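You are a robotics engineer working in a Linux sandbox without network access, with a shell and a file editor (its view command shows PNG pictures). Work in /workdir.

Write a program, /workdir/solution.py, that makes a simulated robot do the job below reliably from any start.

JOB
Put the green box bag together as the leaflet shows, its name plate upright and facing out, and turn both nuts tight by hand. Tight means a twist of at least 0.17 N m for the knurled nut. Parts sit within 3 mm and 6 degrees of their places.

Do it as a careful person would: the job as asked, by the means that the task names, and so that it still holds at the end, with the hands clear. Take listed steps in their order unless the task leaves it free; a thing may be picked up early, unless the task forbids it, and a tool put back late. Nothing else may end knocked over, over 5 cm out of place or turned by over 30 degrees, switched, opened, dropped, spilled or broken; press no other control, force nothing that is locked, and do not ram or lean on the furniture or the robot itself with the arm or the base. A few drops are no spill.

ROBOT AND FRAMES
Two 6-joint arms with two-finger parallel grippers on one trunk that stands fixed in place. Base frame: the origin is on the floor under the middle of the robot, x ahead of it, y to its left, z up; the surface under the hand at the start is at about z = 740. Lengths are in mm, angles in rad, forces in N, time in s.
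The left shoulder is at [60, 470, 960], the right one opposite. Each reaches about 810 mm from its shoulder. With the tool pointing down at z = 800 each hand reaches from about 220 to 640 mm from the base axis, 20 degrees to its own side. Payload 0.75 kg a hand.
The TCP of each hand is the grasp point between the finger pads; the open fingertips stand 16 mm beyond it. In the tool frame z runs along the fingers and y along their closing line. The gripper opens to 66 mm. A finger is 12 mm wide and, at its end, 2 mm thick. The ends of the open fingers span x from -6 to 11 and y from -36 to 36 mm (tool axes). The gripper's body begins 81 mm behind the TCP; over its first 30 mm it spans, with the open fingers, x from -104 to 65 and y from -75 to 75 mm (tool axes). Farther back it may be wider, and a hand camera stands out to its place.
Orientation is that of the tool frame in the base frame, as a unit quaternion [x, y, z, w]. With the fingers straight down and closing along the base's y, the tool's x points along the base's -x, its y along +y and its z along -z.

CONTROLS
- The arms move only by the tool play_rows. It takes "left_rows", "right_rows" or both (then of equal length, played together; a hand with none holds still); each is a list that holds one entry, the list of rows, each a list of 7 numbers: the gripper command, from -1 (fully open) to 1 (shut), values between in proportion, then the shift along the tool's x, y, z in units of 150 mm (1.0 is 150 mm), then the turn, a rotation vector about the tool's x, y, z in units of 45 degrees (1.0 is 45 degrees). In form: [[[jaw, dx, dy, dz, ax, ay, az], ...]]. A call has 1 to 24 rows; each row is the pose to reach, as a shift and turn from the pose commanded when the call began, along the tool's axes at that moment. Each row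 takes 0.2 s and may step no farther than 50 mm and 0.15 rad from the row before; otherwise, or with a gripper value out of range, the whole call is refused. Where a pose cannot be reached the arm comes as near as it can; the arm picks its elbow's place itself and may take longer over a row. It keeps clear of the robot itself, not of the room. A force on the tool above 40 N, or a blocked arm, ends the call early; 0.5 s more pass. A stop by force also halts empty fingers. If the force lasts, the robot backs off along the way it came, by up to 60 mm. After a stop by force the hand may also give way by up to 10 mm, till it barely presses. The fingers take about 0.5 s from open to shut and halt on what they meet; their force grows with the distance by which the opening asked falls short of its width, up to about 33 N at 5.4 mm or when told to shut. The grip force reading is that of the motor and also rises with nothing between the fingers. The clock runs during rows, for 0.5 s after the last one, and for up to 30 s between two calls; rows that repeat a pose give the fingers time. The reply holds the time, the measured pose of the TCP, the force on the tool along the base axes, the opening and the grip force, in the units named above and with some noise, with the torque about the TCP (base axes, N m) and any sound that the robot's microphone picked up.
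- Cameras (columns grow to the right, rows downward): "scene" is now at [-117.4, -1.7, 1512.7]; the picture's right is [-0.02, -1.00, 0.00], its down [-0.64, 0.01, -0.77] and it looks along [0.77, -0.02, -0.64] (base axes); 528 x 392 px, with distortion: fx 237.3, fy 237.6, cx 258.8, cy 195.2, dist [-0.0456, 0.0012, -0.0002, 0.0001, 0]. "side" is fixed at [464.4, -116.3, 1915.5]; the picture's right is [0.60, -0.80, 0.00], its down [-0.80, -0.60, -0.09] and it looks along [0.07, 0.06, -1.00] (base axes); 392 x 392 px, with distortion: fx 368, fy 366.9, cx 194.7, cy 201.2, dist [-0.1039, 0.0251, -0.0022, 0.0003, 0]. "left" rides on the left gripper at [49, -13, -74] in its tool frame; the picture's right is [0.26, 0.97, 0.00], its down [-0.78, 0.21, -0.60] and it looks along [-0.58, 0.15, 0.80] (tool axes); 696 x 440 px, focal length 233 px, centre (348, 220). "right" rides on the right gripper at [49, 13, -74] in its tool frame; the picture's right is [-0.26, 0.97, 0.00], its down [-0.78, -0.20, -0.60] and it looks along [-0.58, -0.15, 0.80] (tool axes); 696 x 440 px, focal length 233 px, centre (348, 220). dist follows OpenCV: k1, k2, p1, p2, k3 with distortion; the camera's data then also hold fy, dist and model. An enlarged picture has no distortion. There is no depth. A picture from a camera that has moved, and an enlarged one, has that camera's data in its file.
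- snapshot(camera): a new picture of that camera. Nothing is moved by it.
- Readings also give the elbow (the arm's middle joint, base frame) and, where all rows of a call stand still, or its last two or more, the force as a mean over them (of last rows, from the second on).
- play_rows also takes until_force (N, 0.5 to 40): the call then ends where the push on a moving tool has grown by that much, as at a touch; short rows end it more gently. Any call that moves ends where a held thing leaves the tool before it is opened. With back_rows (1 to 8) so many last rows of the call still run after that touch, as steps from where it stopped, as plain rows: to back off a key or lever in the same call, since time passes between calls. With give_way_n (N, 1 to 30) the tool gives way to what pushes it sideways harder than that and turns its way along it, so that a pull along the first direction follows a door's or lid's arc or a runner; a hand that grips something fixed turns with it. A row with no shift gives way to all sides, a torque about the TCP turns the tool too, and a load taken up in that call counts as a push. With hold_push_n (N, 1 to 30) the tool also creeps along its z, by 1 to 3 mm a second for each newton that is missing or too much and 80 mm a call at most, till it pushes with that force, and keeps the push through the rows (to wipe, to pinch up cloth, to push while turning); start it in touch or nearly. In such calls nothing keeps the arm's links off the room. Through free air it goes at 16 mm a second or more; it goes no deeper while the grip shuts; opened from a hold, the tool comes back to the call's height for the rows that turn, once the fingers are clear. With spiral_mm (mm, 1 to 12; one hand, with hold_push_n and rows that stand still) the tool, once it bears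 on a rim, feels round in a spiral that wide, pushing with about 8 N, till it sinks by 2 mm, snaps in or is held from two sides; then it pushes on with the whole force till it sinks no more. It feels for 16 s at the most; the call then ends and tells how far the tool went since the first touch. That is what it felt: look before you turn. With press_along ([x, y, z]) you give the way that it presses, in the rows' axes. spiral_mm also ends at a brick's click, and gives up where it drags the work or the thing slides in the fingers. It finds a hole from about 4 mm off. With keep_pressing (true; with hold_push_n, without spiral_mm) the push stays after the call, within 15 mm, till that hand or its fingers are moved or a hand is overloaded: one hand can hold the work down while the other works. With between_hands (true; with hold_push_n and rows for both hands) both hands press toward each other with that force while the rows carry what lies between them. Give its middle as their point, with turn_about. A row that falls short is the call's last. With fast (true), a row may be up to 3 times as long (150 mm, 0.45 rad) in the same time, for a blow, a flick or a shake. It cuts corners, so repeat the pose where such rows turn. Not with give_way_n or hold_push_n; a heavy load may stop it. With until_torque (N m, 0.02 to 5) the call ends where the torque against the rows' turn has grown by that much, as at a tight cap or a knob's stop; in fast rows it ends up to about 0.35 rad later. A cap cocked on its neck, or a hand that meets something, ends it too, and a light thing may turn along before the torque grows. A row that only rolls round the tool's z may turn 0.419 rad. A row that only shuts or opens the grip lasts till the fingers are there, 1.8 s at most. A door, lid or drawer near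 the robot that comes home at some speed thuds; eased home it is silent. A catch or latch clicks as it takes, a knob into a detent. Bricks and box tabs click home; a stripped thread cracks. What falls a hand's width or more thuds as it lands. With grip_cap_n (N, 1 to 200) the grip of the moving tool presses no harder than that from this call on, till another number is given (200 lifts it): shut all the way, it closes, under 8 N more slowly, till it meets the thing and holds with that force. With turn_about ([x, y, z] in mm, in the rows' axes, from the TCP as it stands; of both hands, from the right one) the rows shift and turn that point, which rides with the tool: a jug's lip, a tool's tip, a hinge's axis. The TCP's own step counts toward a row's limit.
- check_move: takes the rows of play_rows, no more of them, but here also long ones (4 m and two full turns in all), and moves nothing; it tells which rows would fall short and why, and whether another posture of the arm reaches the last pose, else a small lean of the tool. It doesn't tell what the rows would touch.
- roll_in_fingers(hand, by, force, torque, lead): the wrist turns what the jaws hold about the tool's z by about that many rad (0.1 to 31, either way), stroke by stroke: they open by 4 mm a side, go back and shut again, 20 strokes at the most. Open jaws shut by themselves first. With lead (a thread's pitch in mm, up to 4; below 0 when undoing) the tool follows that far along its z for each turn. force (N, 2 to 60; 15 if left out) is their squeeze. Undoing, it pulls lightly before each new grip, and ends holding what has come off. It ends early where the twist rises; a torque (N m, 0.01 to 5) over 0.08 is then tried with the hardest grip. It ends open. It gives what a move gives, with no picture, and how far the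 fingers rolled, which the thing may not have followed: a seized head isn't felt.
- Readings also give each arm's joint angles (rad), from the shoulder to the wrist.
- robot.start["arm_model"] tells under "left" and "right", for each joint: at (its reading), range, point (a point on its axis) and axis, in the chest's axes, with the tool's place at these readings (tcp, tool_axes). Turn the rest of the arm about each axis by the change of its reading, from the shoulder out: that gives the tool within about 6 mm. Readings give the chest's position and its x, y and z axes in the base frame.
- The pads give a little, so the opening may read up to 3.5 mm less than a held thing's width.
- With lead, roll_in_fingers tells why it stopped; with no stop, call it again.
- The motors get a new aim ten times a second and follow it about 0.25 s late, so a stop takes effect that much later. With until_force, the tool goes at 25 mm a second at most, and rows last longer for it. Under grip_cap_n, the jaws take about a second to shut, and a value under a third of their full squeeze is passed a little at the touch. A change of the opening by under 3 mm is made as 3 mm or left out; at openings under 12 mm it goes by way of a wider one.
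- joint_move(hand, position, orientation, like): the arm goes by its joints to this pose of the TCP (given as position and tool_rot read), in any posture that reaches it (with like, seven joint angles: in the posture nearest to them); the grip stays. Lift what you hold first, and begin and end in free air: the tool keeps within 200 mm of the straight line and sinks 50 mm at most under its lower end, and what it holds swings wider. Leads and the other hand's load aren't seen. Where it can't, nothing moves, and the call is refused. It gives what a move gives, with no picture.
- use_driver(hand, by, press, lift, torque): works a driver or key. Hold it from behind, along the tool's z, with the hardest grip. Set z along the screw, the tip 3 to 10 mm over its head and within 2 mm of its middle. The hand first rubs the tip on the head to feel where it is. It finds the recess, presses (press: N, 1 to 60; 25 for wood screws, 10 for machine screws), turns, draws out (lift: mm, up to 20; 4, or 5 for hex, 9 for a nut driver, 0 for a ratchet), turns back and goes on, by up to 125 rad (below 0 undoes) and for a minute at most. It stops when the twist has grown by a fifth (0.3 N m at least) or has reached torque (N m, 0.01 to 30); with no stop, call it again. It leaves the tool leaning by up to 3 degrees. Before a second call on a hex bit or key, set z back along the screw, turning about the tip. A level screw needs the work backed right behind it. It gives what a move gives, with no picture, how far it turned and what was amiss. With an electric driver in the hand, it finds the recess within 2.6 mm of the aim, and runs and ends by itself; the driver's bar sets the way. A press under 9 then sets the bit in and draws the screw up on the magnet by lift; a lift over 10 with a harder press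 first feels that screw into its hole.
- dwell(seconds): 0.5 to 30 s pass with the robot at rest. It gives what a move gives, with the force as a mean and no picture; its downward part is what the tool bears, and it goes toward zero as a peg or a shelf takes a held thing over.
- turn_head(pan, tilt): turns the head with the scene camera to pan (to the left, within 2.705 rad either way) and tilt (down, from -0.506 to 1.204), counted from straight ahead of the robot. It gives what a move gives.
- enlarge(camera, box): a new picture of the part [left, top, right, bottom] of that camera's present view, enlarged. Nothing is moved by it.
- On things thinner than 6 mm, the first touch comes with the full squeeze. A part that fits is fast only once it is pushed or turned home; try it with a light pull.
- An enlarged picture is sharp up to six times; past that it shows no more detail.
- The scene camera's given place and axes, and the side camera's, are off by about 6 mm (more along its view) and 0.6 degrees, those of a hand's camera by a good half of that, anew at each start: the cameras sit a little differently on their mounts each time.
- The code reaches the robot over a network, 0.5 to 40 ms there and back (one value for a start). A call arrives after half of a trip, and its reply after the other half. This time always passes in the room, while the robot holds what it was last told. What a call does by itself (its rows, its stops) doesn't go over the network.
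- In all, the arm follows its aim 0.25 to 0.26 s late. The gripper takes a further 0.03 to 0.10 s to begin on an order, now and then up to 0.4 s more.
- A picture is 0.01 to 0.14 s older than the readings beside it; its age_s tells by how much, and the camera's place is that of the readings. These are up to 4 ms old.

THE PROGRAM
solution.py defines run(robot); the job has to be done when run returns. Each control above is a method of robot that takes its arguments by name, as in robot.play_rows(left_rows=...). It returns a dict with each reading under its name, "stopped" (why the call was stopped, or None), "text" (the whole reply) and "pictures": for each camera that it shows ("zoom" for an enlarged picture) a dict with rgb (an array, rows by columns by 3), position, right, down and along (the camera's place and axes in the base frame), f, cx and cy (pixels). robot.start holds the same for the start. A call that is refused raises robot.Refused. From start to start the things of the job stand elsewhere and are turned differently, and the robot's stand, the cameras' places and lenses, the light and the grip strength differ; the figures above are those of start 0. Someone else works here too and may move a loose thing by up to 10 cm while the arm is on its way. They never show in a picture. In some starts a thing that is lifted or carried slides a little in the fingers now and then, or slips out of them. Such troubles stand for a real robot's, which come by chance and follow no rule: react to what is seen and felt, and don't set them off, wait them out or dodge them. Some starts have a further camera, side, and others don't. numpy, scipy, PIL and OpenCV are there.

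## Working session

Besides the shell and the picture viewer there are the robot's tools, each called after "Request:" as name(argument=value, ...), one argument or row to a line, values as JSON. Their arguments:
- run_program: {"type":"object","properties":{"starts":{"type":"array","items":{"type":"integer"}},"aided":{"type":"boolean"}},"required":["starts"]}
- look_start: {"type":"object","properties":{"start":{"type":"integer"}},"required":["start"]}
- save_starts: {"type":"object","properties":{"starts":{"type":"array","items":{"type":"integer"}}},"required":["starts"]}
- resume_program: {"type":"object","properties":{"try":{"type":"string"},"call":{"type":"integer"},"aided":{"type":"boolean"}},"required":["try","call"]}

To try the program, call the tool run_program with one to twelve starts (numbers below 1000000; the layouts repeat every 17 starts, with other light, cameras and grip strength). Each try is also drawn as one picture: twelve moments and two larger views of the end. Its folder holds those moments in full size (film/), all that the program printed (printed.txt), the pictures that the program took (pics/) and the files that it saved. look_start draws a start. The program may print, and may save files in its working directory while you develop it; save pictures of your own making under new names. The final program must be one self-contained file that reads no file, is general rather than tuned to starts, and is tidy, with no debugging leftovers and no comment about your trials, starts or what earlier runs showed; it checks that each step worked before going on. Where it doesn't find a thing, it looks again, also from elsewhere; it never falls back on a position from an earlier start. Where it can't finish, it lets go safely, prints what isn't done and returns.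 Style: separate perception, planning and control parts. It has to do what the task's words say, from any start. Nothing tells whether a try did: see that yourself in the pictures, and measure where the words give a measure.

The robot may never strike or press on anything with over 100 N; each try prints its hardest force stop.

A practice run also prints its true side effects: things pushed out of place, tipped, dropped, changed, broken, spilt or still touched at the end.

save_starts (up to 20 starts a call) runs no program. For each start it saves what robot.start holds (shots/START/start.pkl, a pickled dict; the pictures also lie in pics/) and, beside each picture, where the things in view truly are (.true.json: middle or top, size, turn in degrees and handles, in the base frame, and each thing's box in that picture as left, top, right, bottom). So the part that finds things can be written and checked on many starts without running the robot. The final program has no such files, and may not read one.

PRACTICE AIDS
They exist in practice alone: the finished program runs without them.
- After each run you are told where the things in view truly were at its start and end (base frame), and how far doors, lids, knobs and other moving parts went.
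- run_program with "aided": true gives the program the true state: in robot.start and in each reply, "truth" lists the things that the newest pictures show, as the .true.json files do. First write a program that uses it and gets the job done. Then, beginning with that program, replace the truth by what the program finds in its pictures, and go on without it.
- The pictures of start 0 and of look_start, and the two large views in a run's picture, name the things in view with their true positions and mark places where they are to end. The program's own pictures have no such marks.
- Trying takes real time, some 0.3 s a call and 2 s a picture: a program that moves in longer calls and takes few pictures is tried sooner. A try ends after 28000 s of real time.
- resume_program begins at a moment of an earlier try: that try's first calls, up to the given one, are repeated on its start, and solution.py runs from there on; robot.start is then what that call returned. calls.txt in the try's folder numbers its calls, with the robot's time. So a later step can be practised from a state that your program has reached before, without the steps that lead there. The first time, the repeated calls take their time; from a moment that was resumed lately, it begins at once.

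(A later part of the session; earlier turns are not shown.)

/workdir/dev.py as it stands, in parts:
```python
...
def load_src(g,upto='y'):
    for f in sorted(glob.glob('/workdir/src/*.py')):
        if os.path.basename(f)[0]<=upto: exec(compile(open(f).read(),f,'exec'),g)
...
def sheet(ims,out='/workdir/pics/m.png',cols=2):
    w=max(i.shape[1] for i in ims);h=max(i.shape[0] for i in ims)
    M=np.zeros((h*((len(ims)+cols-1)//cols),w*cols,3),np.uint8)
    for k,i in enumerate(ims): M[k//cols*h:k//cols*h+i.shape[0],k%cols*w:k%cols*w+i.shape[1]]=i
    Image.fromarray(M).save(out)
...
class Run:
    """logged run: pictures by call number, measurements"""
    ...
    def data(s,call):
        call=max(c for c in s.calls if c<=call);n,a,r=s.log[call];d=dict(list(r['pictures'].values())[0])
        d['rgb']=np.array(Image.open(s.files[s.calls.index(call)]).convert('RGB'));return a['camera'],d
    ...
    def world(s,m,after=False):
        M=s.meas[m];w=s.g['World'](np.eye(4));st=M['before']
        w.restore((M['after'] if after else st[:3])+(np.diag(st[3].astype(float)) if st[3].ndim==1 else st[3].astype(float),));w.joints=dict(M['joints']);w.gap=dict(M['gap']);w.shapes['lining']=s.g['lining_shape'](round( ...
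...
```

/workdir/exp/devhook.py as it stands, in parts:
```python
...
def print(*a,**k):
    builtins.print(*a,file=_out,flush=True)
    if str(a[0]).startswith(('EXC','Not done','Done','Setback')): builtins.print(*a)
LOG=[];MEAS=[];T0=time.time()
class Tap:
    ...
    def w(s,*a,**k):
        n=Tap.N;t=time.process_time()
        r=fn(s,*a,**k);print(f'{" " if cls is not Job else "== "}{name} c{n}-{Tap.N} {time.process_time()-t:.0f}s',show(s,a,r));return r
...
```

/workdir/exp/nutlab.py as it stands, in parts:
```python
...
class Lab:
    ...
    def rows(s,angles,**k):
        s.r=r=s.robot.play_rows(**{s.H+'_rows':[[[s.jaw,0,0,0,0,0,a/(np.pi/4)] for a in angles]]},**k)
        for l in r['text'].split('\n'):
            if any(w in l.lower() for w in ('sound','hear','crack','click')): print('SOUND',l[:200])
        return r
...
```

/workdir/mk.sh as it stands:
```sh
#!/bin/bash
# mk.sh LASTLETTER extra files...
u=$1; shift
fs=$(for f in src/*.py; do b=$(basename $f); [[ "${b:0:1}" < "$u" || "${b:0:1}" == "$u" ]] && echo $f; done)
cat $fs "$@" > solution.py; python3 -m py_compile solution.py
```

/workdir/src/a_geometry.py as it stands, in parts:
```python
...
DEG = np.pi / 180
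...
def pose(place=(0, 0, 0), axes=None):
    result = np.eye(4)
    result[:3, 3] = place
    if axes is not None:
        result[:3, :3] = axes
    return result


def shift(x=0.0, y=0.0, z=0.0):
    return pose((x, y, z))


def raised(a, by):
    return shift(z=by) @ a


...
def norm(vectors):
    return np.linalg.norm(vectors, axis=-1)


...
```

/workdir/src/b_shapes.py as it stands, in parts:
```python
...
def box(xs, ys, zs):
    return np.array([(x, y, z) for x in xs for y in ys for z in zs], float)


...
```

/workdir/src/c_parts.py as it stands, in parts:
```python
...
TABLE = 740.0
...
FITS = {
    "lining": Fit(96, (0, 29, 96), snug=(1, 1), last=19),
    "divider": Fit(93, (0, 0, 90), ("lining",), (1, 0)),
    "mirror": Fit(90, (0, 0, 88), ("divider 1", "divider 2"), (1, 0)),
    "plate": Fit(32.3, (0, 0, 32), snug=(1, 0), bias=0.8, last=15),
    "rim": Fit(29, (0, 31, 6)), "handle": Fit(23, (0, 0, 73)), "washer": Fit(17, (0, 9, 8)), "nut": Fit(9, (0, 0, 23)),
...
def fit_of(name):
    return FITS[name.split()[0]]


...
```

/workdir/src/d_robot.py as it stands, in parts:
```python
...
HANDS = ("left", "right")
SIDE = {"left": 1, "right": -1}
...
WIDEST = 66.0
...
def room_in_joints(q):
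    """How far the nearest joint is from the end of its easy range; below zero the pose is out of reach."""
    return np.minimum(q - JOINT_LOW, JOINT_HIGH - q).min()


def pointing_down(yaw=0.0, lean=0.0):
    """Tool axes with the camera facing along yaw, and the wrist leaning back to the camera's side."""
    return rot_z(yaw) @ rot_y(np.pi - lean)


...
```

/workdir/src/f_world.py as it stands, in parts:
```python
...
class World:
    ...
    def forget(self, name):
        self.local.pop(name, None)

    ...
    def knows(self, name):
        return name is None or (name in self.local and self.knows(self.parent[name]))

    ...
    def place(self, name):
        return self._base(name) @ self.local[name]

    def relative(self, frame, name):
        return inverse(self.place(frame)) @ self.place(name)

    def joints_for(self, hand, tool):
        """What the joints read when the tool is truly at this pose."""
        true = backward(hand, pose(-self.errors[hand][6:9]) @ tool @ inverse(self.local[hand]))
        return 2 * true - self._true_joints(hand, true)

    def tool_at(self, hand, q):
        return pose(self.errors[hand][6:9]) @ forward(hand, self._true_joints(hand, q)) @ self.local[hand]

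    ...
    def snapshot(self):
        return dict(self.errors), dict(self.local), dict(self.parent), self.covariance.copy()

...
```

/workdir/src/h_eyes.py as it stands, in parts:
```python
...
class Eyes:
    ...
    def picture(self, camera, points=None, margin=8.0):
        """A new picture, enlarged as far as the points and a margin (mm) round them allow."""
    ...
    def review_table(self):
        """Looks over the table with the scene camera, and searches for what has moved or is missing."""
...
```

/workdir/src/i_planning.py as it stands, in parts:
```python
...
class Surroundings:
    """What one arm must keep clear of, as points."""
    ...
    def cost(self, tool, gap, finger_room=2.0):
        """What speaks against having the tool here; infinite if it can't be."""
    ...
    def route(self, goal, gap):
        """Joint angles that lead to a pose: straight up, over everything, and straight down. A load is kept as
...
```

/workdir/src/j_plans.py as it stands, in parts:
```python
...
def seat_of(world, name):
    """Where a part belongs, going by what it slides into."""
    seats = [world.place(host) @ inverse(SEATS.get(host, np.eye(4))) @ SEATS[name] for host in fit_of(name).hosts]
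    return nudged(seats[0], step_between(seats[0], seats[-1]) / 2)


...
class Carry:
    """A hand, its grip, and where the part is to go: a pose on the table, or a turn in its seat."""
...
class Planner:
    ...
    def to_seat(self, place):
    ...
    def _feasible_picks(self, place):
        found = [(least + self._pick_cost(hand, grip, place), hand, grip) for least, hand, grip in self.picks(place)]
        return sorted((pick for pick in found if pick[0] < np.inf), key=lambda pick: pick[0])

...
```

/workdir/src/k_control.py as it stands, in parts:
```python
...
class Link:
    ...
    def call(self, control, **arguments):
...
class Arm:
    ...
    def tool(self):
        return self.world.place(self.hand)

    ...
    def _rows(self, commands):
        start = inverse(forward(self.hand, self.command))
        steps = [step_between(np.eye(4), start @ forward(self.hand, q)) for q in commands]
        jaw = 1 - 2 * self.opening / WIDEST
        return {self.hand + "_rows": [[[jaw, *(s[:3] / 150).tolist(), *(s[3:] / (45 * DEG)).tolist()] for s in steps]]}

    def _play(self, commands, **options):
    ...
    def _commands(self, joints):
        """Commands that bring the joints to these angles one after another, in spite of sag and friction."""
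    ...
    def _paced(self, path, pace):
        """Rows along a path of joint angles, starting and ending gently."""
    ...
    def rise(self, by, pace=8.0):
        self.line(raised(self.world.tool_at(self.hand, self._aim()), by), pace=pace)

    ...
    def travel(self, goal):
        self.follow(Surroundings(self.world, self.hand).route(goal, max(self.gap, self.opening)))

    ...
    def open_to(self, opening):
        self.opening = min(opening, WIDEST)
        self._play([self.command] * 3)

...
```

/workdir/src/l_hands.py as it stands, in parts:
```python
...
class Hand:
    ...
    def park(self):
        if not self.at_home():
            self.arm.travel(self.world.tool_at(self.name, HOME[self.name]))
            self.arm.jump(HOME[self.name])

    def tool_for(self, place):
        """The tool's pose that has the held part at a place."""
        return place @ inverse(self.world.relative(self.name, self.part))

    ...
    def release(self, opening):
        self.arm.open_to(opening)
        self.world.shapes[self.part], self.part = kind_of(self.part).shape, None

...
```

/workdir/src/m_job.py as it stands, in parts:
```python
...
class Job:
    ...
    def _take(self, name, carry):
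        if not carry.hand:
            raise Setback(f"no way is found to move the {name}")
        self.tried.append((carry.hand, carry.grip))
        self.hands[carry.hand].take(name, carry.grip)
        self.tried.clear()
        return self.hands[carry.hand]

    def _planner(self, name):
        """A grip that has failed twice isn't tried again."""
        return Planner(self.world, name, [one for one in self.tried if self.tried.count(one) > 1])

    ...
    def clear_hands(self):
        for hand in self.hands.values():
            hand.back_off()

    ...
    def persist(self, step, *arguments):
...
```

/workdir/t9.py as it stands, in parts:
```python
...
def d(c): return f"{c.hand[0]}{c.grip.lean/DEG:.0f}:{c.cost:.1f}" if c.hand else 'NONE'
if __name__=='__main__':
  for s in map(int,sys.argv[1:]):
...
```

```bash
cd /workdir && cat > exp/droplab.py <<'E'

import random
def drop_on_way(hand,goal,frac):
    arm=hand.arm
    cmds=arm._commands(arm._paced(Surroundings(arm.world,arm.hand).route(goal,arm.gap),30))
    k=max(1,int(frac*len(cmds)));first=max(0,k-12)
    if first: arm._play(cmds[:first])
    part=cmds[first:k+2];rows=arm._rows(part);jaw=1-2*min(arm.gap+9,WIDEST)/WIDEST
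    for r in rows[arm.hand+'_rows'][0][k-1-first:]: r[0]=jaw
    arm.opening=min(arm.gap+9,WIDEST)
    arm.link.call('play_rows',**rows);arm.command=part[-1]
    at=arm.world.tool_at(arm.hand,cmds[k-1])@arm.world.relative(arm.hand,hand.part)
    print('DROP',hand.part,f'{k}/{len(cmds)}',at[:3,3]-[0,0,TABLE])
    return at
TRUE={'lining':'bag lining','divider':'divider','mirror':'mirror panel','plate':'name plate','rim':'bag rim','handle':'handle','washer':'washer','nut':'nut'}
def lab(robot):
    job=Job(robot);w=job.world;e=job.eyes
    job.persist(job.survey);job.persist(job.bring_bag)
    for f in FITS.values(): f.hosts=('bag',)
    rng=random.Random(int(abs(w.place('holder')[0,3])*100))
    for name in ('mirror','plate','divider 1','divider 2','nut 1','nut 2','washer 1','washer 2','rim','handle','lining'):
        try:
            e.review_table()
            if not w.knows(name): print('SKIP',name);continue
            pl=job._planner(name);carry=pl.to_seat(w.place(name))
            if not carry.hand:
                p=pl._feasible_picks(w.place(name))
                if not p: print('SKIP2',name);continue
                carry=Carry(0,p[0][1],p[0][2],np.eye(4))
            hand=job._take(name,carry)
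            goal=hand.tool_for(raised(seat_of(w,name),fit_of(name).entry+20)@carry.goal)
            if room_in_joints(w.joints_for(hand.name,goal))<0: goal=pose((330,150*SIDE[hand.name],hand.arm.tool[2,3]),hand.arm.tool[:3,:3])
            at=drop_on_way(hand,goal,rng.uniform(0,0.85))
            w.forget(name);hand.release(hand.arm.opening);hand.arm.rise(60);hand.arm.open_to(WIDEST);hand.park()
            c0=Tap.N
            for ys in ((-20, 520), (-520, 20)): e.picture("scene", np.vstack([box((215, 750), ys, (TABLE,)), box((720,), ys, (TABLE + 90,))]), 0)
            T=[t for r in LOG[-2:] for t in r[2].get('truth',[]) if TRUE[name.split()[0]] in t['name']]
            t=min(T,key=lambda t:norm(np.array(t['centre'][:2])-at[:2,3]));c=np.array(t['centre'])
            print('LIES',name,c-[0,0,TABLE],t['yaw'],'tilt',t['tilt'],t['foot_top_z'],'moved',round(norm(c[:2]-at[:2,3])),'call',c0)
            r=max(t['size'])/2+10;pts=c+box((-r,r),(-r,r),(0,))
            e.picture('scene',pts,10)
            views=[]
            for hn in sorted(HANDS,key=lambda h:-SIDE[h]*c[1]):
                around=Surroundings(w,hn)
                tools=[pose(c+[0,0,60+r*0.9],pointing_down(y*DEG,0))@shift(15,0,0) for y in range(0,360,30)]
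                costs=[around.cost(x,WIDEST) for x in tools]
                if min(costs)<np.inf:
                    h=job.hands[hn];h.arm.travel(tools[int(np.argmin(costs))]);e.picture(hn,pts,15);views.append(dict(call=Tap.N,hand=hn,joints=dict(w.joints),gap=dict(w.gap),snap=w.snapshot()));h.park();break
            CASES.append(dict(name=name,at=at,truth=t,call=c0,views=views,snap=w.snapshot(),joints=dict(w.joints),gap=dict(w.gap)))
        except Setback as s:
            print('Setback',name,s);job.clear_hands()
            for h in job.hands.values():
                if h.part: w.forget(h.part);h.release(WIDEST)
        except ValueError as s: print('Setback: lost',name,s)
CASES=[]
def _run(robot):
    try: lab(robot)
    finally: pickle.dump(CASES,open('cases.pkl','wb'))
E
./mk.sh m exp/devhook.py exp/droplab.py
```

```text
(no output)
```

Request:
run_program(
  starts=[1,2,4,7,8,10],
  aided=true,
)

```text
start 1: the program ran to its end; ended at 887 s after 560 calls; force stops 0; side effects: none; picture: runs/030_start1/film.png
truly, at the start (base frame, mm): bag lining middle [583.0, 114.0, 788.0], turned -83.0 degrees; divider middle [475.0, 372.0, 791.0], turned -100.0 degrees; divider middle [462.0, 305.0, 791.0], turned -100.0 degrees; mirror panel middle [449.0, 234.0, 790.0], turned -100.0 degrees; name plate middle [437.0, 167.0, 762.0], turned -100.0 degrees; bag rim middle [448.0, -338.0, 757.0], turned -90.0 degrees; bag handle middle [596.0, -385.0, 776.0], turned -54.0 degrees; leather washer middle [280.0, -220.0, 744.0], turned -94.0 degrees; leather washer middle [655.0, -176.0, 744.0], turned -83.0 degrees; knurled nut middle [329.0, 106.0, 751.0], turned -43.0 degrees; knurled nut middle [254.0, 134.0, 751.0], turned 4.0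 degrees; box bag middle [466.0, -50.0, 807.0], turned -90.0 degrees; panel holder middle [456.0, 272.0, 752.0], turned -100.0 degrees; rim rest middle [448.0, -338.0, 747.0], turned -90.0 degrees
truly, at the end (base frame, mm): bag lining middle [471.0, 32.0, 770.0], turned -87.0 degrees; divider middle [354.0, 54.0, 745.0], turned 26.0 degrees; divider middle [386.0, 291.0, 746.0], turned -157.0 degrees; mirror panel middle [353.0, 168.0, 771.0], turned -96.0 degrees; name plate middle [430.0, 166.0, 762.0], turned -102.0 degrees; bag rim middle [449.0, -332.0, 757.0], turned -90.0 degrees; bag handle middle [588.0, -381.0, 776.0], turned -52.0 degrees; leather washer middle [296.0, -195.0, 744.0], turned -94.0 degrees; leather washer middle [471.0, -67.0, 744.0], turned -49.0 degrees; knurled nut middle [267.0, 158.0, 752.0], turned 108.0 degrees; knurled nut middle [365.0, -200.0, 751.0], turned -113.0 degrees

start 2: the program ran to its end; ended at 771 s after 476 calls; force stops 0; side effects: none; picture: runs/030_start2/film.png
truly, at the start (base frame, mm): bag lining middle [588.0, 159.0, 788.0], turned 85.0 degrees; divider middle [457.0, 359.0, 791.0], turned -93.0 degrees; divider middle [454.0, 291.0, 791.0], turned -93.0 degrees; mirror panel middle [451.0, 219.0, 790.0], turned -93.0 degrees; name plate middle [448.0, 151.0, 762.0], turned -93.0 degrees; bag rim middle [414.0, -318.0, 757.0], turned -67.0 degrees; bag handle middle [654.0, -138.0, 776.0], turned 94.0 degrees; leather washer middle [533.0, -350.0, 744.0], turned -54.0 degrees; leather washer middle [620.0, -328.0, 744.0], turned 160.0 degrees; knurled nut middle [383.0, -4.0, 751.0], turned -18.0 degrees; knurled nut middle [343.0, 99.0, 751.0], turned -4.0 degrees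; box bag middle [466.0, -50.0, 807.0], turned -90.0 degrees; rim rest middle [414.0, -318.0, 747.0], turned -67.0 degrees; panel holder middle [453.0, 257.0, 752.0], turned -93.0 degrees
truly, at the end (base frame, mm): bag lining middle [586.0, 160.0, 788.0], turned 85.0 degrees; divider middle [411.0, 113.0, 746.0], turned -168.0 degrees; divider middle [455.0, 293.0, 791.0], turned -93.0 degrees; mirror panel middle [452.0, 216.0, 790.0], turned -93.0 degrees; name plate middle [448.0, 151.0, 762.0], turned -93.0 degrees; bag rim middle [406.0, -197.0, 754.0], turned -75.0 degrees; bag handle middle [319.0, -131.0, 750.0], turned 75.0 degrees; leather washer middle [440.0, -183.0, 744.0], turned 80.0 degrees; leather washer middle [484.0, -151.0, 744.0], turned -154.0 degrees; knurled nut middle [345.0, 24.0, 752.0], turned -11.0 degrees; knurled nut middle [260.0, -196.0, 752.0], turned 102.0 degrees
Setback divider 2 the left hand doesn't see the divider 2

start 4: the program ran to its end; ended at 856 s after 555 calls; force stops 0; side effects: none; picture: runs/030_start4/film.png
truly, at the start (base frame, mm): bag lining middle [594.0, 210.0, 788.0], turned 16.0 degrees; divider middle [466.0, 395.0, 791.0], turned -98.0 degrees; divider middle [457.0, 327.0, 791.0], turned -98.0 degrees; mirror panel middle [447.0, 256.0, 790.0], turned -98.0 degrees; name plate middle [437.0, 189.0, 762.0], turned -98.0 degrees; bag rim middle [566.0, -291.0, 757.0], turned -75.0 degrees; bag handle middle [701.0, -203.0, 776.0], turned 84.0 degrees; leather washer middle [565.0, 55.0, 744.0], turned -76.0 degrees; leather washer middle [548.0, -98.0, 744.0], turned 128.0 degrees; knurled nut middle [261.0, 43.0, 751.0], turned 165.0 degrees; knurled nut middle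 [263.0, 230.0, 751.0], turned 172.0 degrees; panel holder middle [452.0, 294.0, 752.0], turned -98.0 degrees; box bag middle [466.0, 0.0, 807.0], turned -90.0 degrees
truly, at the end (base frame, mm): bag lining middle [506.0, 152.0, 788.0], turned 36.0 degrees; divider middle [327.0, 181.0, 745.0], turned -96.0 degrees; divider middle [408.0, 215.0, 755.0], turned 172.0 degrees; mirror panel middle [457.0, 236.0, 792.0], turned -149.0 degrees; name plate middle [433.0, 183.0, 762.0], turned -99.0 degrees; bag rim middle [425.0, -91.0, 743.0], turned -84.0 degrees; bag handle middle [372.0, -136.0, 780.0], turned 84.0 degrees; leather washer middle [527.0, 46.0, 744.0], turned -64.0 degrees; leather washer middle [325.0, -56.0, 744.0], turned 127.0 degrees; knurled nut middle [371.0, 235.0, 751.0], turned -10.0 degrees; knurled nut middle [247.0, 280.0, 752.0], turned 159.0 degrees

start 7: the program ran to its end; ended at 774 s after 438 calls; force stops 0; side effects: none; picture: runs/030_start7/film.png
truly, at the start (base frame, mm): bag lining middle [291.0, 301.0, 788.0], turned 169.0 degrees; divider middle [571.0, 272.0, 791.0], turned -99.0 degrees; divider middle [560.0, 205.0, 791.0], turned -99.0 degrees; mirror panel middle [549.0, 134.0, 790.0], turned -99.0 degrees; name plate middle [539.0, 67.0, 762.0], turned -99.0 degrees; bag rim middle [373.0, -364.0, 757.0], turned -88.0 degrees; bag handle middle [684.0, -414.0, 776.0], turned 132.0 degrees; leather washer middle [646.0, -161.0, 744.0], turned 144.0 degrees; leather washer middle [544.0, -190.0, 744.0], turned -69.0 degrees; knurled nut middle [331.0, -49.0, 751.0], turned 102.0 degrees; knurled nut middle [445.0, 186.0, 751.0], turned 162.0 degrees; box bag middle [466.0, -100.0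, 807.0], turned -90.0 degrees; panel holder middle [555.0, 171.0, 752.0], turned -99.0 degrees; rim rest middle [373.0, -364.0, 747.0], turned -88.0 degrees
truly, at the end (base frame, mm): bag lining middle [375.0, 117.0, 781.0], turned 88.0 degrees; divider middle [420.0, 121.0, 746.0], turned -56.0 degrees; divider middle [486.0, 39.0, 767.0], turned -56.0 degrees; mirror panel middle [549.0, 134.0, 790.0], turned -99.0 degrees; name plate middle [539.0, 67.0, 762.0], turned -99.0 degrees; bag rim middle [369.0, -137.0, 747.0], turned -90.0 degrees; bag handle middle [487.0, -137.0, 755.0], turned 0.0 degrees; leather washer middle [417.0, -114.0, 745.0], turned 140.0 degrees; leather washer middle [368.0, -81.0, 744.0], turned -26.0 degrees; knurled nut middle [521.0, 261.0, 752.0], turned -89.0 degrees; knurled nut middle [489.0, 172.0, 752.0], turned 3.0 degrees; rim rest middle [372.0, -364.0, 747.0], turned -88.0 degrees
Setback mirror the left hand doesn't see the mirror
Setback nut 1 the left arm was stopped: None

start 8: the program ran to its end; ended at 886 s after 589 calls; force stops 0; side effects: none; picture: runs/030_start8/film.png
truly, at the start (base frame, mm): bag lining middle [666.0, 189.0, 788.0], turned 89.0 degrees; divider middle [475.0, 242.0, 791.0], turned -90.0 degrees; divider middle [475.0, 174.0, 791.0], turned -90.0 degrees; mirror panel middle [475.0, 102.0, 790.0], turned -90.0 degrees; name plate middle [475.0, 34.0, 762.0], turned -90.0 degrees; bag rim middle [468.0, -419.0, 757.0], turned -64.0 degrees; bag handle middle [610.0, -421.0, 776.0], turned 89.0 degrees; leather washer middle [379.0, -188.0, 744.0], turned -98.0 degrees; leather washer middle [231.0, -283.0, 744.0], turned -81.0 degrees; knurled nut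 middle [421.0, 9.0, 751.0], turned 5.0 degrees; knurled nut middle [353.0, 19.0, 751.0], turned -105.0 degrees; panel holder middle [475.0, 140.0, 752.0], turned -90.0 degrees; box bag middle [466.0, -150.0, 807.0], turned -90.0 degrees; rim rest middle [468.0, -419.0, 747.0], turned -64.0 degrees
truly, at the end (base frame, mm): bag lining middle [519.0, 80.0, 791.0], turned 90.0 degrees; divider middle [362.0, 17.0, 745.0], turned -109.0 degrees; divider middle [339.0, 106.0, 766.0], turned 61.0 degrees; mirror panel middle [474.0, 101.0, 790.0], turned -90.0 degrees; name plate middle [384.0, 113.0, 756.0], turned -48.0 degrees; bag rim middle [431.0, -171.0, 743.0], turned -79.0 degrees; bag handle middle [557.0, -284.0, 776.0], turned 87.0 degrees; leather washer middle [371.0, -192.0, 744.0], turned -97.0 degrees; leather washer middle [251.0, -266.0, 744.0], turned -101.0 degrees; knurled nut middle [387.0, 68.0, 751.0], turned 15.0 degrees; knurled nut middle [315.0, 135.0, 752.0], turned 76.0 degrees

start 10: the program ran to its end; ended at 862 s after 561 calls; force stops 0; side effects: none; picture: runs/030_start10/film.png
truly, at the start (base frame, mm): bag lining middle [644.0, 156.0, 788.0], turned -78.0 degrees; divider middle [536.0, 371.0, 791.0], turned -104.0 degrees; divider middle [519.0, 306.0, 791.0], turned -104.0 degrees; mirror panel middle [501.0, 236.0, 790.0], turned -104.0 degrees; name plate middle [484.0, 170.0, 762.0], turned -104.0 degrees; bag rim middle [518.0, -327.0, 757.0], turned -98.0 degrees; bag handle middle [679.0, -149.0, 776.0], turned -104.0 degrees; leather washer middle [319.0, -112.0, 744.0], turned -81.0 degrees; leather washer middle [390.0, -217.0, 744.0], turned 101.0 degrees; knurled nut middle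 [397.0, 160.0, 751.0], turned -116.0 degrees; knurled nut middle [281.0, 201.0, 751.0], turned 102.0 degrees; box bag middle [516.0, -50.0, 807.0], turned -90.0 degrees; panel holder middle [511.0, 273.0, 752.0], turned -104.0 degrees
truly, at the end (base frame, mm): bag lining middle [330.0, -3.0, 794.0], turned -80.0 degrees; divider middle [435.0, 195.0, 754.0], turned 164.0 degrees; divider middle [376.0, 84.0, 746.0], turned -47.0 degrees; mirror panel middle [550.0, 221.0, 746.0], turned -106.0 degrees; name plate middle [484.0, 171.0, 762.0], turned -105.0 degrees; bag rim middle [421.0, -124.0, 743.0], turned 72.0 degrees; bag handle middle [358.0, -150.0, 755.0], turned 150.0 degrees; leather washer middle [307.0, 105.0, 744.0], turned -39.0 degrees; leather washer middle [444.0, -236.0, 744.0], turned 95.0 degrees; knurled nut middle [396.0, 160.0, 751.0], turned -115.0 degrees; knurled nut middle [206.0, 141.0, 752.0], turned 128.0 degrees
Setback nut 2 the left hand doesn't see the nut 2
```

```bash
cd /workdir; for s in 1 2 4 7 8 10; do echo == $s; grep -E "^DROP|^LIES|SKIP|STOP" runs/030_start$s/log.txt | sed -E 's/ +/ /g; s/\.[0-9]+//g' | awk '/^DROP/{printf "%s -> ",$0; next}{print}' | sed -E 's/DROP //; s/LIES [a-z]+( [12])? //' | cut -c1-130; done
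```

```text
== 1
mirror 14/19 [343 66 136] -> [353. 168. 31.] -96 tilt 90 [740, 802] moved 102 call 131
plate 1/13 [442 155 67] -> [430. 166. 22.] -102 tilt 0 [746, 778] moved 17 call 168
divider 1 21/26 [327 91 174] -> [355. 53. 5.] 27 tilt 90 [740, 751] moved 47 call 209
divider 2 7/21 [437 181 54] -> [386. 291. 6.] -157 tilt 90 [738, 754] moved 121 call 255
nut 1 6/11 [323 166 137] -> [267. 158. 12.] 108 tilt 86 [735, 769] moved 57 call 299
nut 2 2/33 [ 366 -199 35] -> [ 365. -200. 11.] -113 tilt 0 [740, 763] moved 1 call 345
washer 1 4/7 [ 319 -167 74] -> [ 296. -195. 4.] -94 tilt 0 [740, 748] moved 36 call 391
washer 2 10/19 [438 -61 66] -> [471. -67. 4.] -49 tilt 0 [740, 748] moved 33 call 436
rim 2/18 [ 453 -312 44] -> [ 449. -332. 17.] -90 tilt 0 [754, 760] moved 20 call 477
handle 1/24 [ 603 -391 60] -> [ 588. -381. 36.] -52 tilt 0 [740, 812] moved 19 call 516
lining 10/17 [390 12 127] -> [471. 32. 30.] -87 tilt 90 [740, 801] moved 82 call 557
== 2
mirror 2/18 [464 221 86] -> [454. 216. 50.] -93 tilt 6 [746, 834] moved 12 call 103
plate 1/15 [460 151 65] -> [446. 151. 22.] -92 tilt 1 [746, 778] moved 15 call 140
divider 1 13/24 [402 179 47] -> [411. 113. 6.] -168 tilt 90 [737, 756] moved 67 call 178
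nut 1 6/14 [346 24 151] -> [345. 24. 12.] -11 tilt 86 [735, 769] moved 1 call 232
nut 2 2/9 [ 334 -164 76] -> [ 260. -196. 12.] 102 tilt 86 [735, 769] moved 81 call 271
washer 1 9/14 [ 397 -177 61] -> [ 439. -184. 4.] 80 tilt 0 [740, 748] moved 42 call 310
washer 2 10/20 [ 459 -119 45] -> [ 484. -151. 4.] -154 tilt 0 [740, 748] moved 40 call 349
rim 7/18 [ 413 -163 101] -> [ 405. -197. 14.] -74 tilt 5 [740, 767] moved 34 call 391
handle 14/19 [ 348 -131 135] -> [ 319. -131. 10.] 75 tilt 96 [734, 766] moved 30 call 429
lining 1/23 [592 170 50] -> [586. 160. 48.] 85 tilt 0 [740, 836] moved 12 call 473
== 4
mirror 1/19 [445 257 62] -> [444. 257. 50.] -99 tilt 4 [746, 834] moved 2 call 106
plate 1/15 [433 188 65] -> [432. 192. 22.] -99 tilt 7 [746, 778] moved 4 call 141
divider 1 15/25 [385 167 52] -> [318. 190. 5.] -103 tilt 90 [740, 751] moved 71 call 182
divider 2 6/22 [444 232 53] -> [408. 215. 15.] 173 tilt 90 [737, 773] moved 40 call 224
nut 1 3/23 [362 226 40] -> [371. 235. 11.] -10 tilt 0 [740, 763] moved 12 call 269
nut 2 3/9 [288 198 65] -> [371. 235. 11.] -10 tilt 0 [740, 763] moved 90 call 316
washer 1 5/25 [513 50 36 ] -> [527. 46. 4.] -64 tilt 180 [740, 748] moved 14 call 366
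washer 2 12/15 [310 -61 175] -> [325. -56. 4.] 127 tilt 180 [740, 748] moved 15 call 410
rim 11/20 [416 -67 101] -> [425. -91. 3.] -84 tilt 0 [740, 746] moved 25 call 457
handle 14/77 [ 350 -138 90 ] -> [ 372. -136. 40.] 84 tilt 2 [740, 821] moved 22 call 501
lining 7/20 [467 118 62] -> [506. 152. 48.] 36 tilt 0 [740, 836] moved 51 call 546
== 7
SKIP2 plate
divider 1 13/25 [457 122 67] -> [418. 117. 5.] -59 tilt 90 [740, 751] moved 40 call 124
divider 2 13/25 [448 69 56] -> [486. 39. 27.] -56 tilt 90 [740, 794] moved 48 call 164
 STOP 194 play_rows stopped in row 3 (left hand): the held thing left the tool; the commanded pose is now the measured one
nut 1 12/33 [405 172 64] -> DROP nut 2 2/8 [431 165 55] -> [489. 172. 12.] 3 tilt 163 [735, 768] moved 58 call 231
washer 1 11/16 [ 395 -120 109] -> [ 417. -113. 4.] 140 tilt 0 [740, 748] moved 23 call 270
washer 2 10/15 [358 -83 139] -> [368. -81. 4.] -26 tilt 0 [740, 748] moved 10 call 307
rim 12/19 [ 359 -105 134] -> [ 370. -137. 7.] -90 tilt 6 [740, 755] moved 33 call 347
handle 26/43 [492 -85 126] -> [ 487. -137. 15.] 0 tilt 102 [726, 784] moved 51 call 391
lining 14/18 [286 48 163] -> [375. 117. 41.] 88 tilt 75 [739, 822] moved 111 call 429
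== 8
mirror 3/16 [481 104 121] -> [475. 101. 50.] -91 tilt 0 [746, 834] moved 7 call 110
plate 4/14 [420 5 72] -> [434. 31. 13.] -62 tilt 58 [739, 767] moved 29 call 145
divider 1 16/23 [350 93 151] -> [368. 25. 5.] 22 tilt 90 [740, 751] moved 71 call 187
divider 2 10/19 [385 57 118] -> [368. 25. 5.] 22 tilt 90 [740, 751] moved 37 call 234
nut 1 11/18 [323 146 151] -> [315. 135. 12.] 76 tilt 163 [736, 767] moved 14 call 283
nut 2 6/12 [377 89 91] -> [387. 68. 11.] 15 tilt 0 [740, 763] moved 23 call 331
washer 1 1/6 [ 382 -172 48] -> [ 371. -192. 4.] -97 tilt 0 [740, 748] moved 22 call 382
washer 2 6/23 [ 258 -236 27] -> [ 251. -266. 4.] -101 tilt 0 [740, 748] moved 30 call 433
rim 11/22 [ 427 -133 47 ] -> [ 431. -171. 3.] -79 tilt 0 [740, 746] moved 37 call 483
handle 8/24 [ 550 -232 51] -> [ 557. -284. 36.] 87 tilt 0 [740, 812] moved 52 call 536
lining 9/16 [485 71 74] -> [519. 80. 51.] 90 tilt 8 [740, 843] moved 35 call 586
== 10
mirror 3/20 [514 225 112] -> [548. 221. 15.] -103 tilt 106 [740, 769] moved 33 call 103
plate 1/16 [499 158 67 ] -> [483. 171. 22.] -105 tilt 1 [746, 778] moved 21 call 141
divider 1 11/26 [477 218 90] -> [434. 195. 14.] 162 tilt 84 [737, 771] moved 49 call 176
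divider 2 13/22 [401 69 83] -> [365. 66. 5.] -47 tilt 90 [740, 751] moved 36 call 219
nut 1 1/19 [291 188 54] -> [206. 141. 12.] 128 tilt 86 [735, 769] moved 98 call 265
washer 1 23/29 [291 72 174 ] -> [307. 105. 4.] -39 tilt 0 [740, 748] moved 36 call 339
washer 2 2/13 [ 387 -202 33] -> [ 389. -214. 4.] 102 tilt 0 [740, 748] moved 11 call 386
rim 24/35 [382 -82 181] -> [378. -95. 3.] 42 tilt 0 [740, 746] moved 13 call 438
handle 60/77 [345 -92 62] -> [ 359. -148. 15.] 149 tilt 94 [735, 774] moved 57 call 493
lining 17/21 [322 0 182] -> [330. -3. 54.] -80 tilt 5 [740, 849] moved 9 call 552
```

```bash
cd /workdir && cat > t16.py <<'E'
from dev import *
load_src(globals(),'i')
def cases():
    for s in (1,2,4,7,8,10):
        R=Run(f'030_start{s}',globals())
        for C in pickle.load(open(R.dir+'/cases.pkl','rb')): yield s,R,C
if __name__=='__main__':
    ims=[]
    for s,R,C in cases():
        if C['name'].split()[0] in sys.argv[2:]:
            a=R.data(C['call']+3)[1]['rgb'];a=cv2.resize(a,(264,196),interpolation=cv2.INTER_AREA)
            b=cv2.resize(R.data(C['views'][0]['call'])[1]['rgb'],(310,196),interpolation=cv2.INTER_AREA) if C['views'] else np.zeros((196,310,3),np.uint8)
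            im=np.hstack([a,b]);cv2.putText(im,f"{s} {C['name']} t{C['truth']['tilt']}",(4,14),0,.5,(255,255,0),1);ims.append(im)
    sheet(ims,cols=int(sys.argv[1]))
E
python3 t16.py 3 mirror plate divider
```

```text
(no output)
```

View /workdir/pics/m.png

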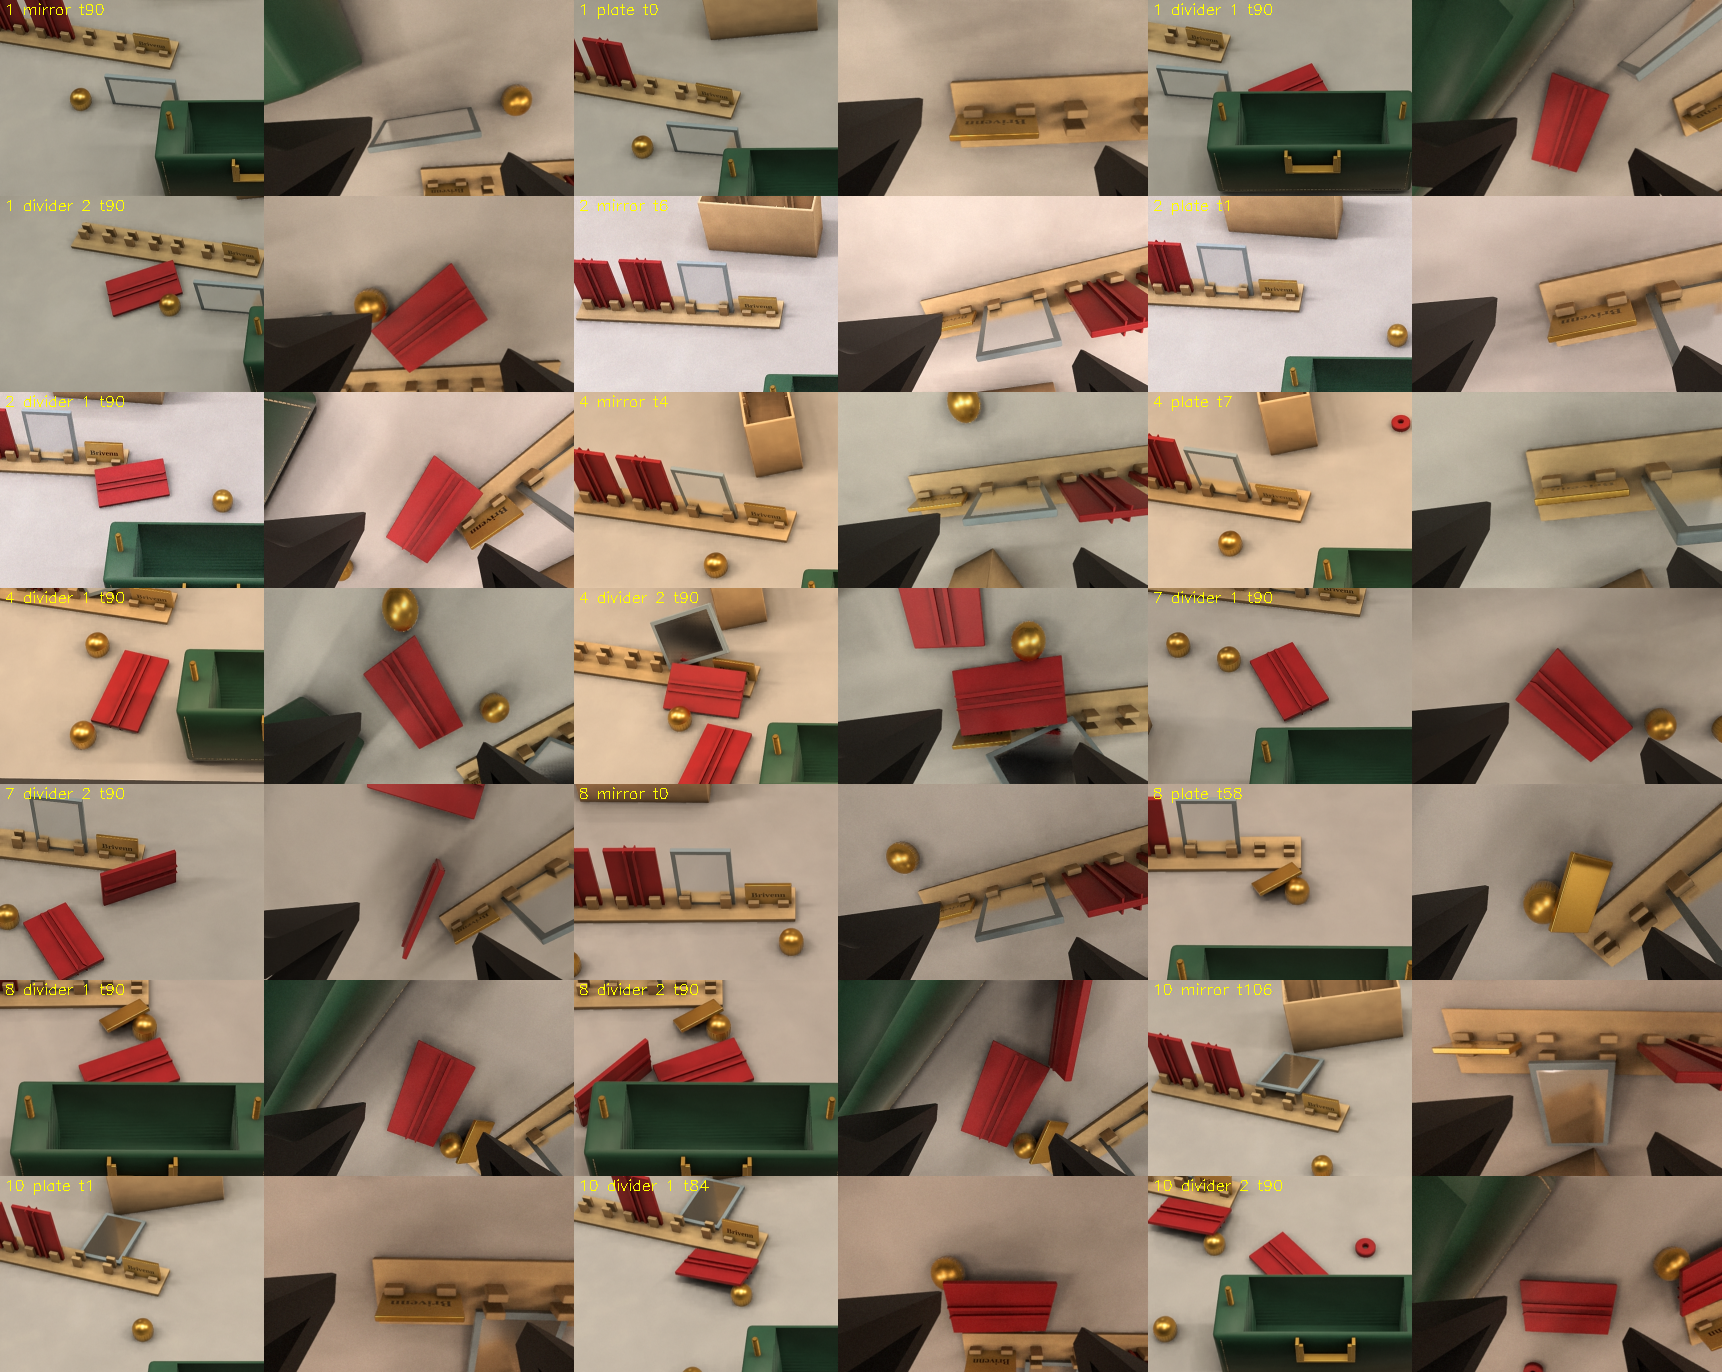

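```bash
cd /workdir && python3 t16.py 3 nut handle lining
```

```text
(no output)
```

View /workdir/pics/m.png

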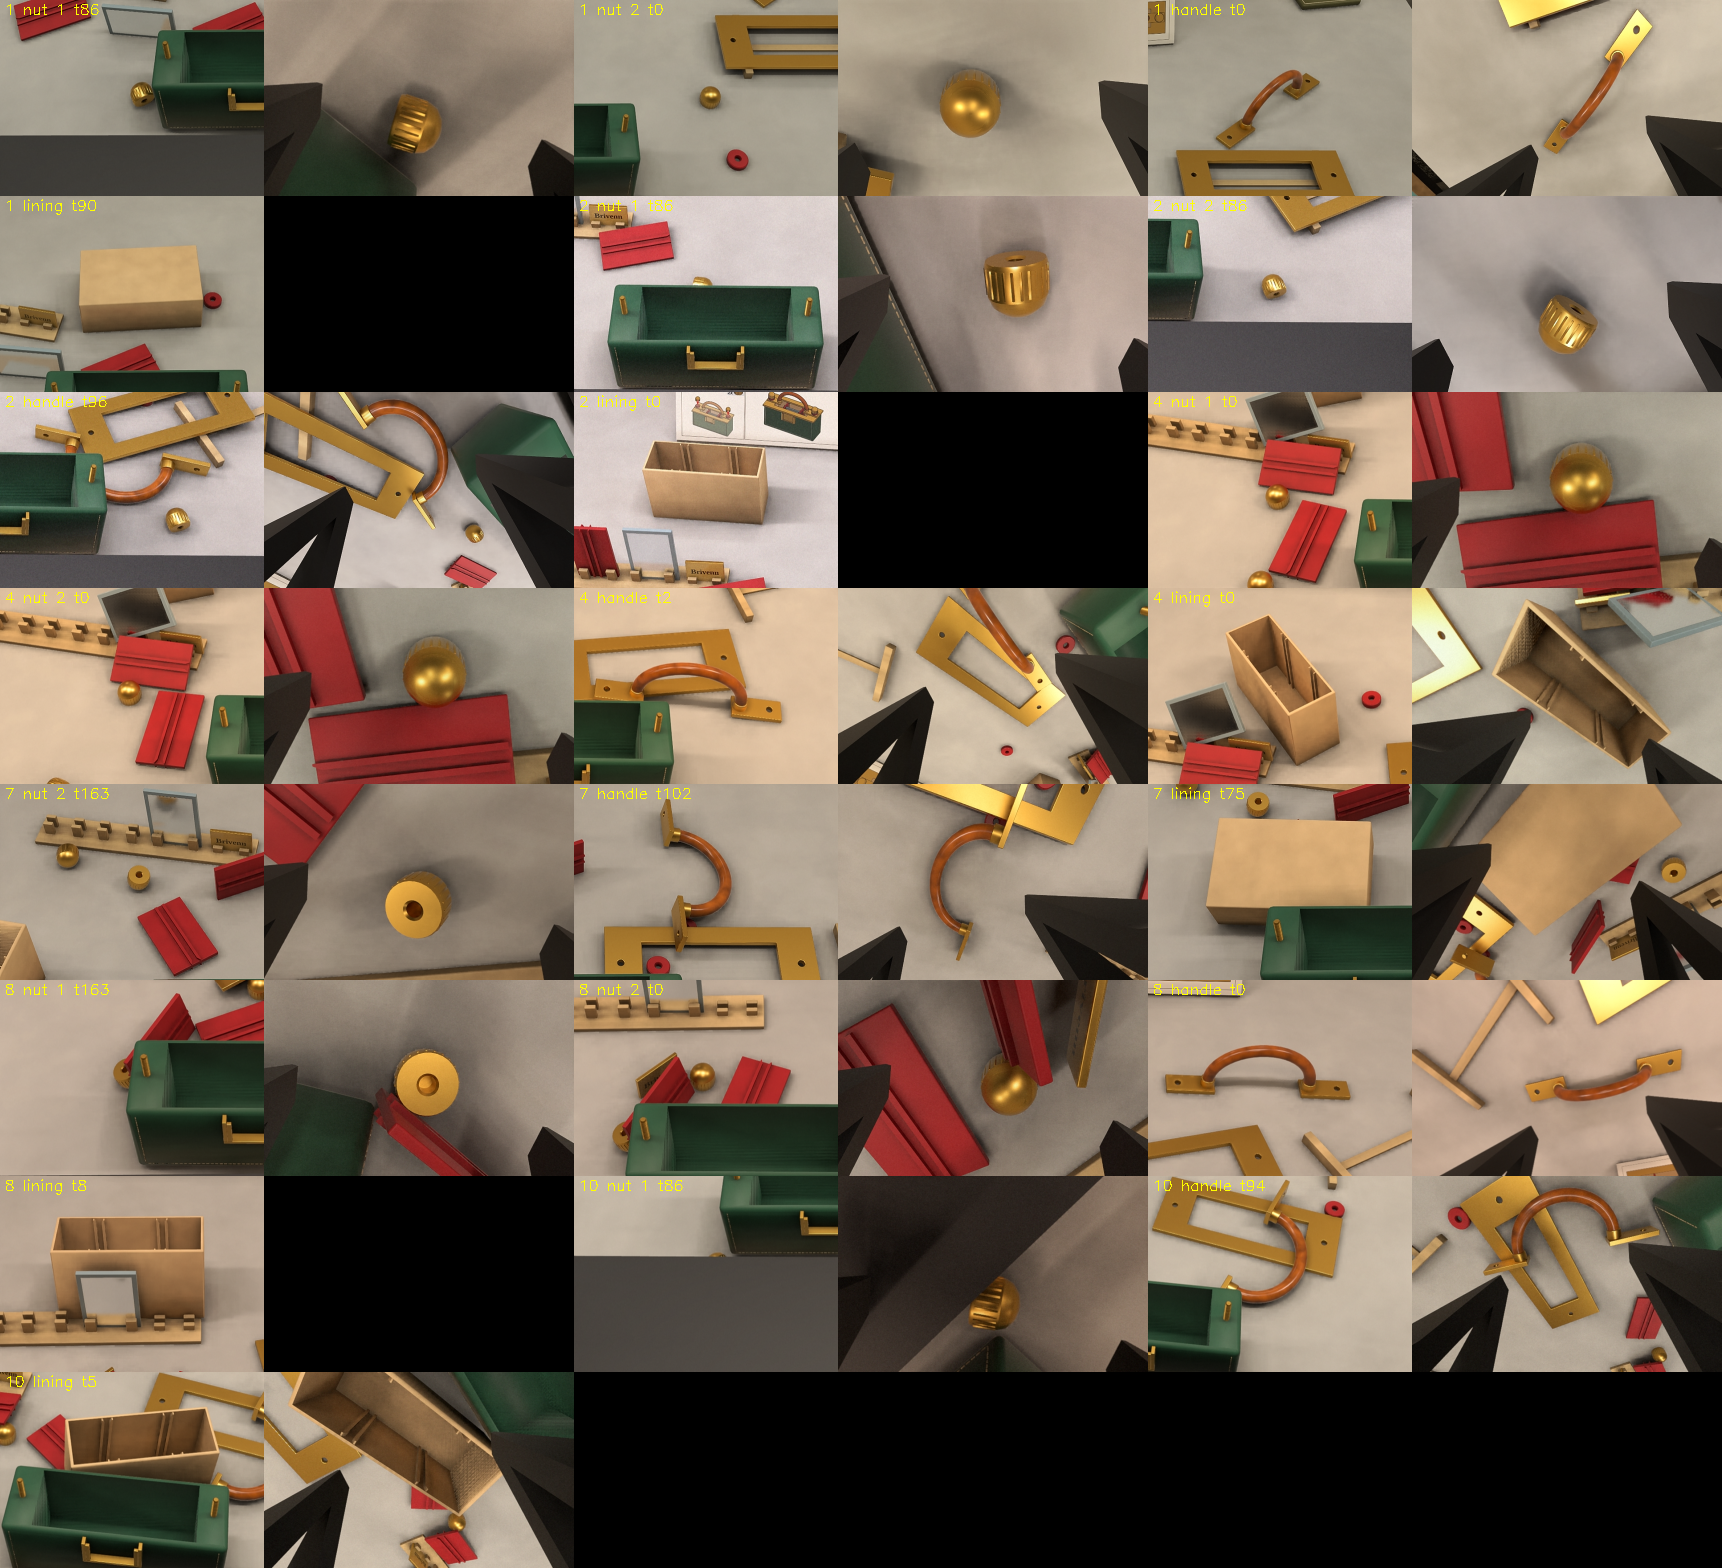

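```bash
cd /workdir && grep -B7 "^Setback" runs/030_start2/log.txt runs/030_start7/log.txt runs/030_start10/log.txt | cut -d/ -f2- | cut -c5-150 | sed 's/log.txt//'
```

```text
start2/-   m135 c195 scene f1425 mirror 0.10 0.0 0.0 0.0 0.0 0.0 0.0
start2/-   m136 c195 scene f1425 mirror 0.17 0.0 0.0 0.0 0.0 0.0 0.0
start2/-   m137 c195 scene f1425 mirror 0.40 0.0 0.0 0.0 0.0 0.0 0.0
start2/- review_table c187-195 5s ba87 ho55 re33 li62 di69 pl75 ri82 ha93 wa100 wa99 nu92 nu81 unknown ['mirror']
start2/-   m138 c199 left f683 divider 2 0.27 0.0 0.0 0.0 0.0 0.0 0.0
start2/-   m139 c199 left f683 divider 2 0.67 0.2 0.7 -0.2 -1.2 -0.7 0.3
start2/-   m140 c199 left f683 divider 2 0.69 0.2 0.7 -0.3 -1.2 -0.7 0.3
start2/:Setback divider 2 the left hand doesn't see the divider 2

start7/-   m77 c84 right f383 bag 0.68 -0.3 0.1 -1.0 0.1 -0.1 0.0
start7/- set_down c76-84 1s right F [-0.4, 0.8, -2.2]
start7/-== bring_bag c33-87 18s () t=163 clock 176.9 
start7/- review_table c87-89 3s ba88 ho53 re35 li94 di72 di72 mi30 pl35 ri83 ha91 wa100 wa100 nu92 nu96 unknown []
start7/-   m78 c93 left f574 mirror 0.36 0.0 0.0 0.0 0.0 0.0 0.0
start7/-   m79 c93 left f574 mirror 0.71 -3.9 -3.6 -0.2 -0.0 -0.1 0.2
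start7/-   m80 c93 left f574 mirror 0.71 -3.9 -3.7 -0.2 -0.0 -0.1 0.2
start7/:Setback mirror the left hand doesn't see the mirror

start7/-   m116 c184 left f1215 nut 1 0.84 -0.2 0.1 0.0 0.0 0.0 -0.0
start7/- settle c185-188 0s True miss [0.42 0.39] sag [ 0. 20.  5. -4.  0.  3.]
start7/-   m117 c189 left f1173 nut 1 0.89 -0.1 0.1 0.1 0.0 -0.0 0.1
start7/-   m118 c193 left f867 nut 1 0.88 -0.1 0.2 -0.2 0.6 -0.2 0.1
start7/- take c180-193 0s nut 1 left lean 0 gap 23.8 off [ 0.15  0.21 -0.51 -0.58 -0.31 -0.07]
start7/-  STOP 194 play_rows stopped in row 3 (left hand): the held thing left the tool; the commanded pose is now the measured one
start7/-DROP nut 1 12/33 [405.81 172.85  64.16]
start7/:Setback nut 1 the left arm was stopped: None

start10/-   m248 c291 scene f1483 mirror 0.05 0.0 0.0 0.0 0.0 0.0 0.0
start10/-   m249 c291 scene f1483 mirror 0.05 0.0 0.0 0.0 0.0 0.0 0.0
start10/-   m250 c291 scene f1483 mirror 0.29 0.0 0.0 0.0 0.0 0.0 0.0
start10/- review_table c274-291 11s ba86 ho68 re38 li94 ri81 ha89 wa100 wa99 nu79 unknown ['divider 1', 'divider 2', 'mirror', 'plate', 'nu
start10/-   m251 c295 left f1122 nut 2 0.54 0.0 0.0 0.0 0.0 0.0 0.0
start10/-   m252 c295 left f1122 nut 2 0.58 -0.5 -0.5 0.1 -0.0 -0.0 0.0
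start10/-   m253 c295 left f1122 nut 2 0.58 -0.5 -0.5 0.1 -0.0 -0.0 0.0
start10/:Setback nut 2 the left hand doesn't see the nut 2
```

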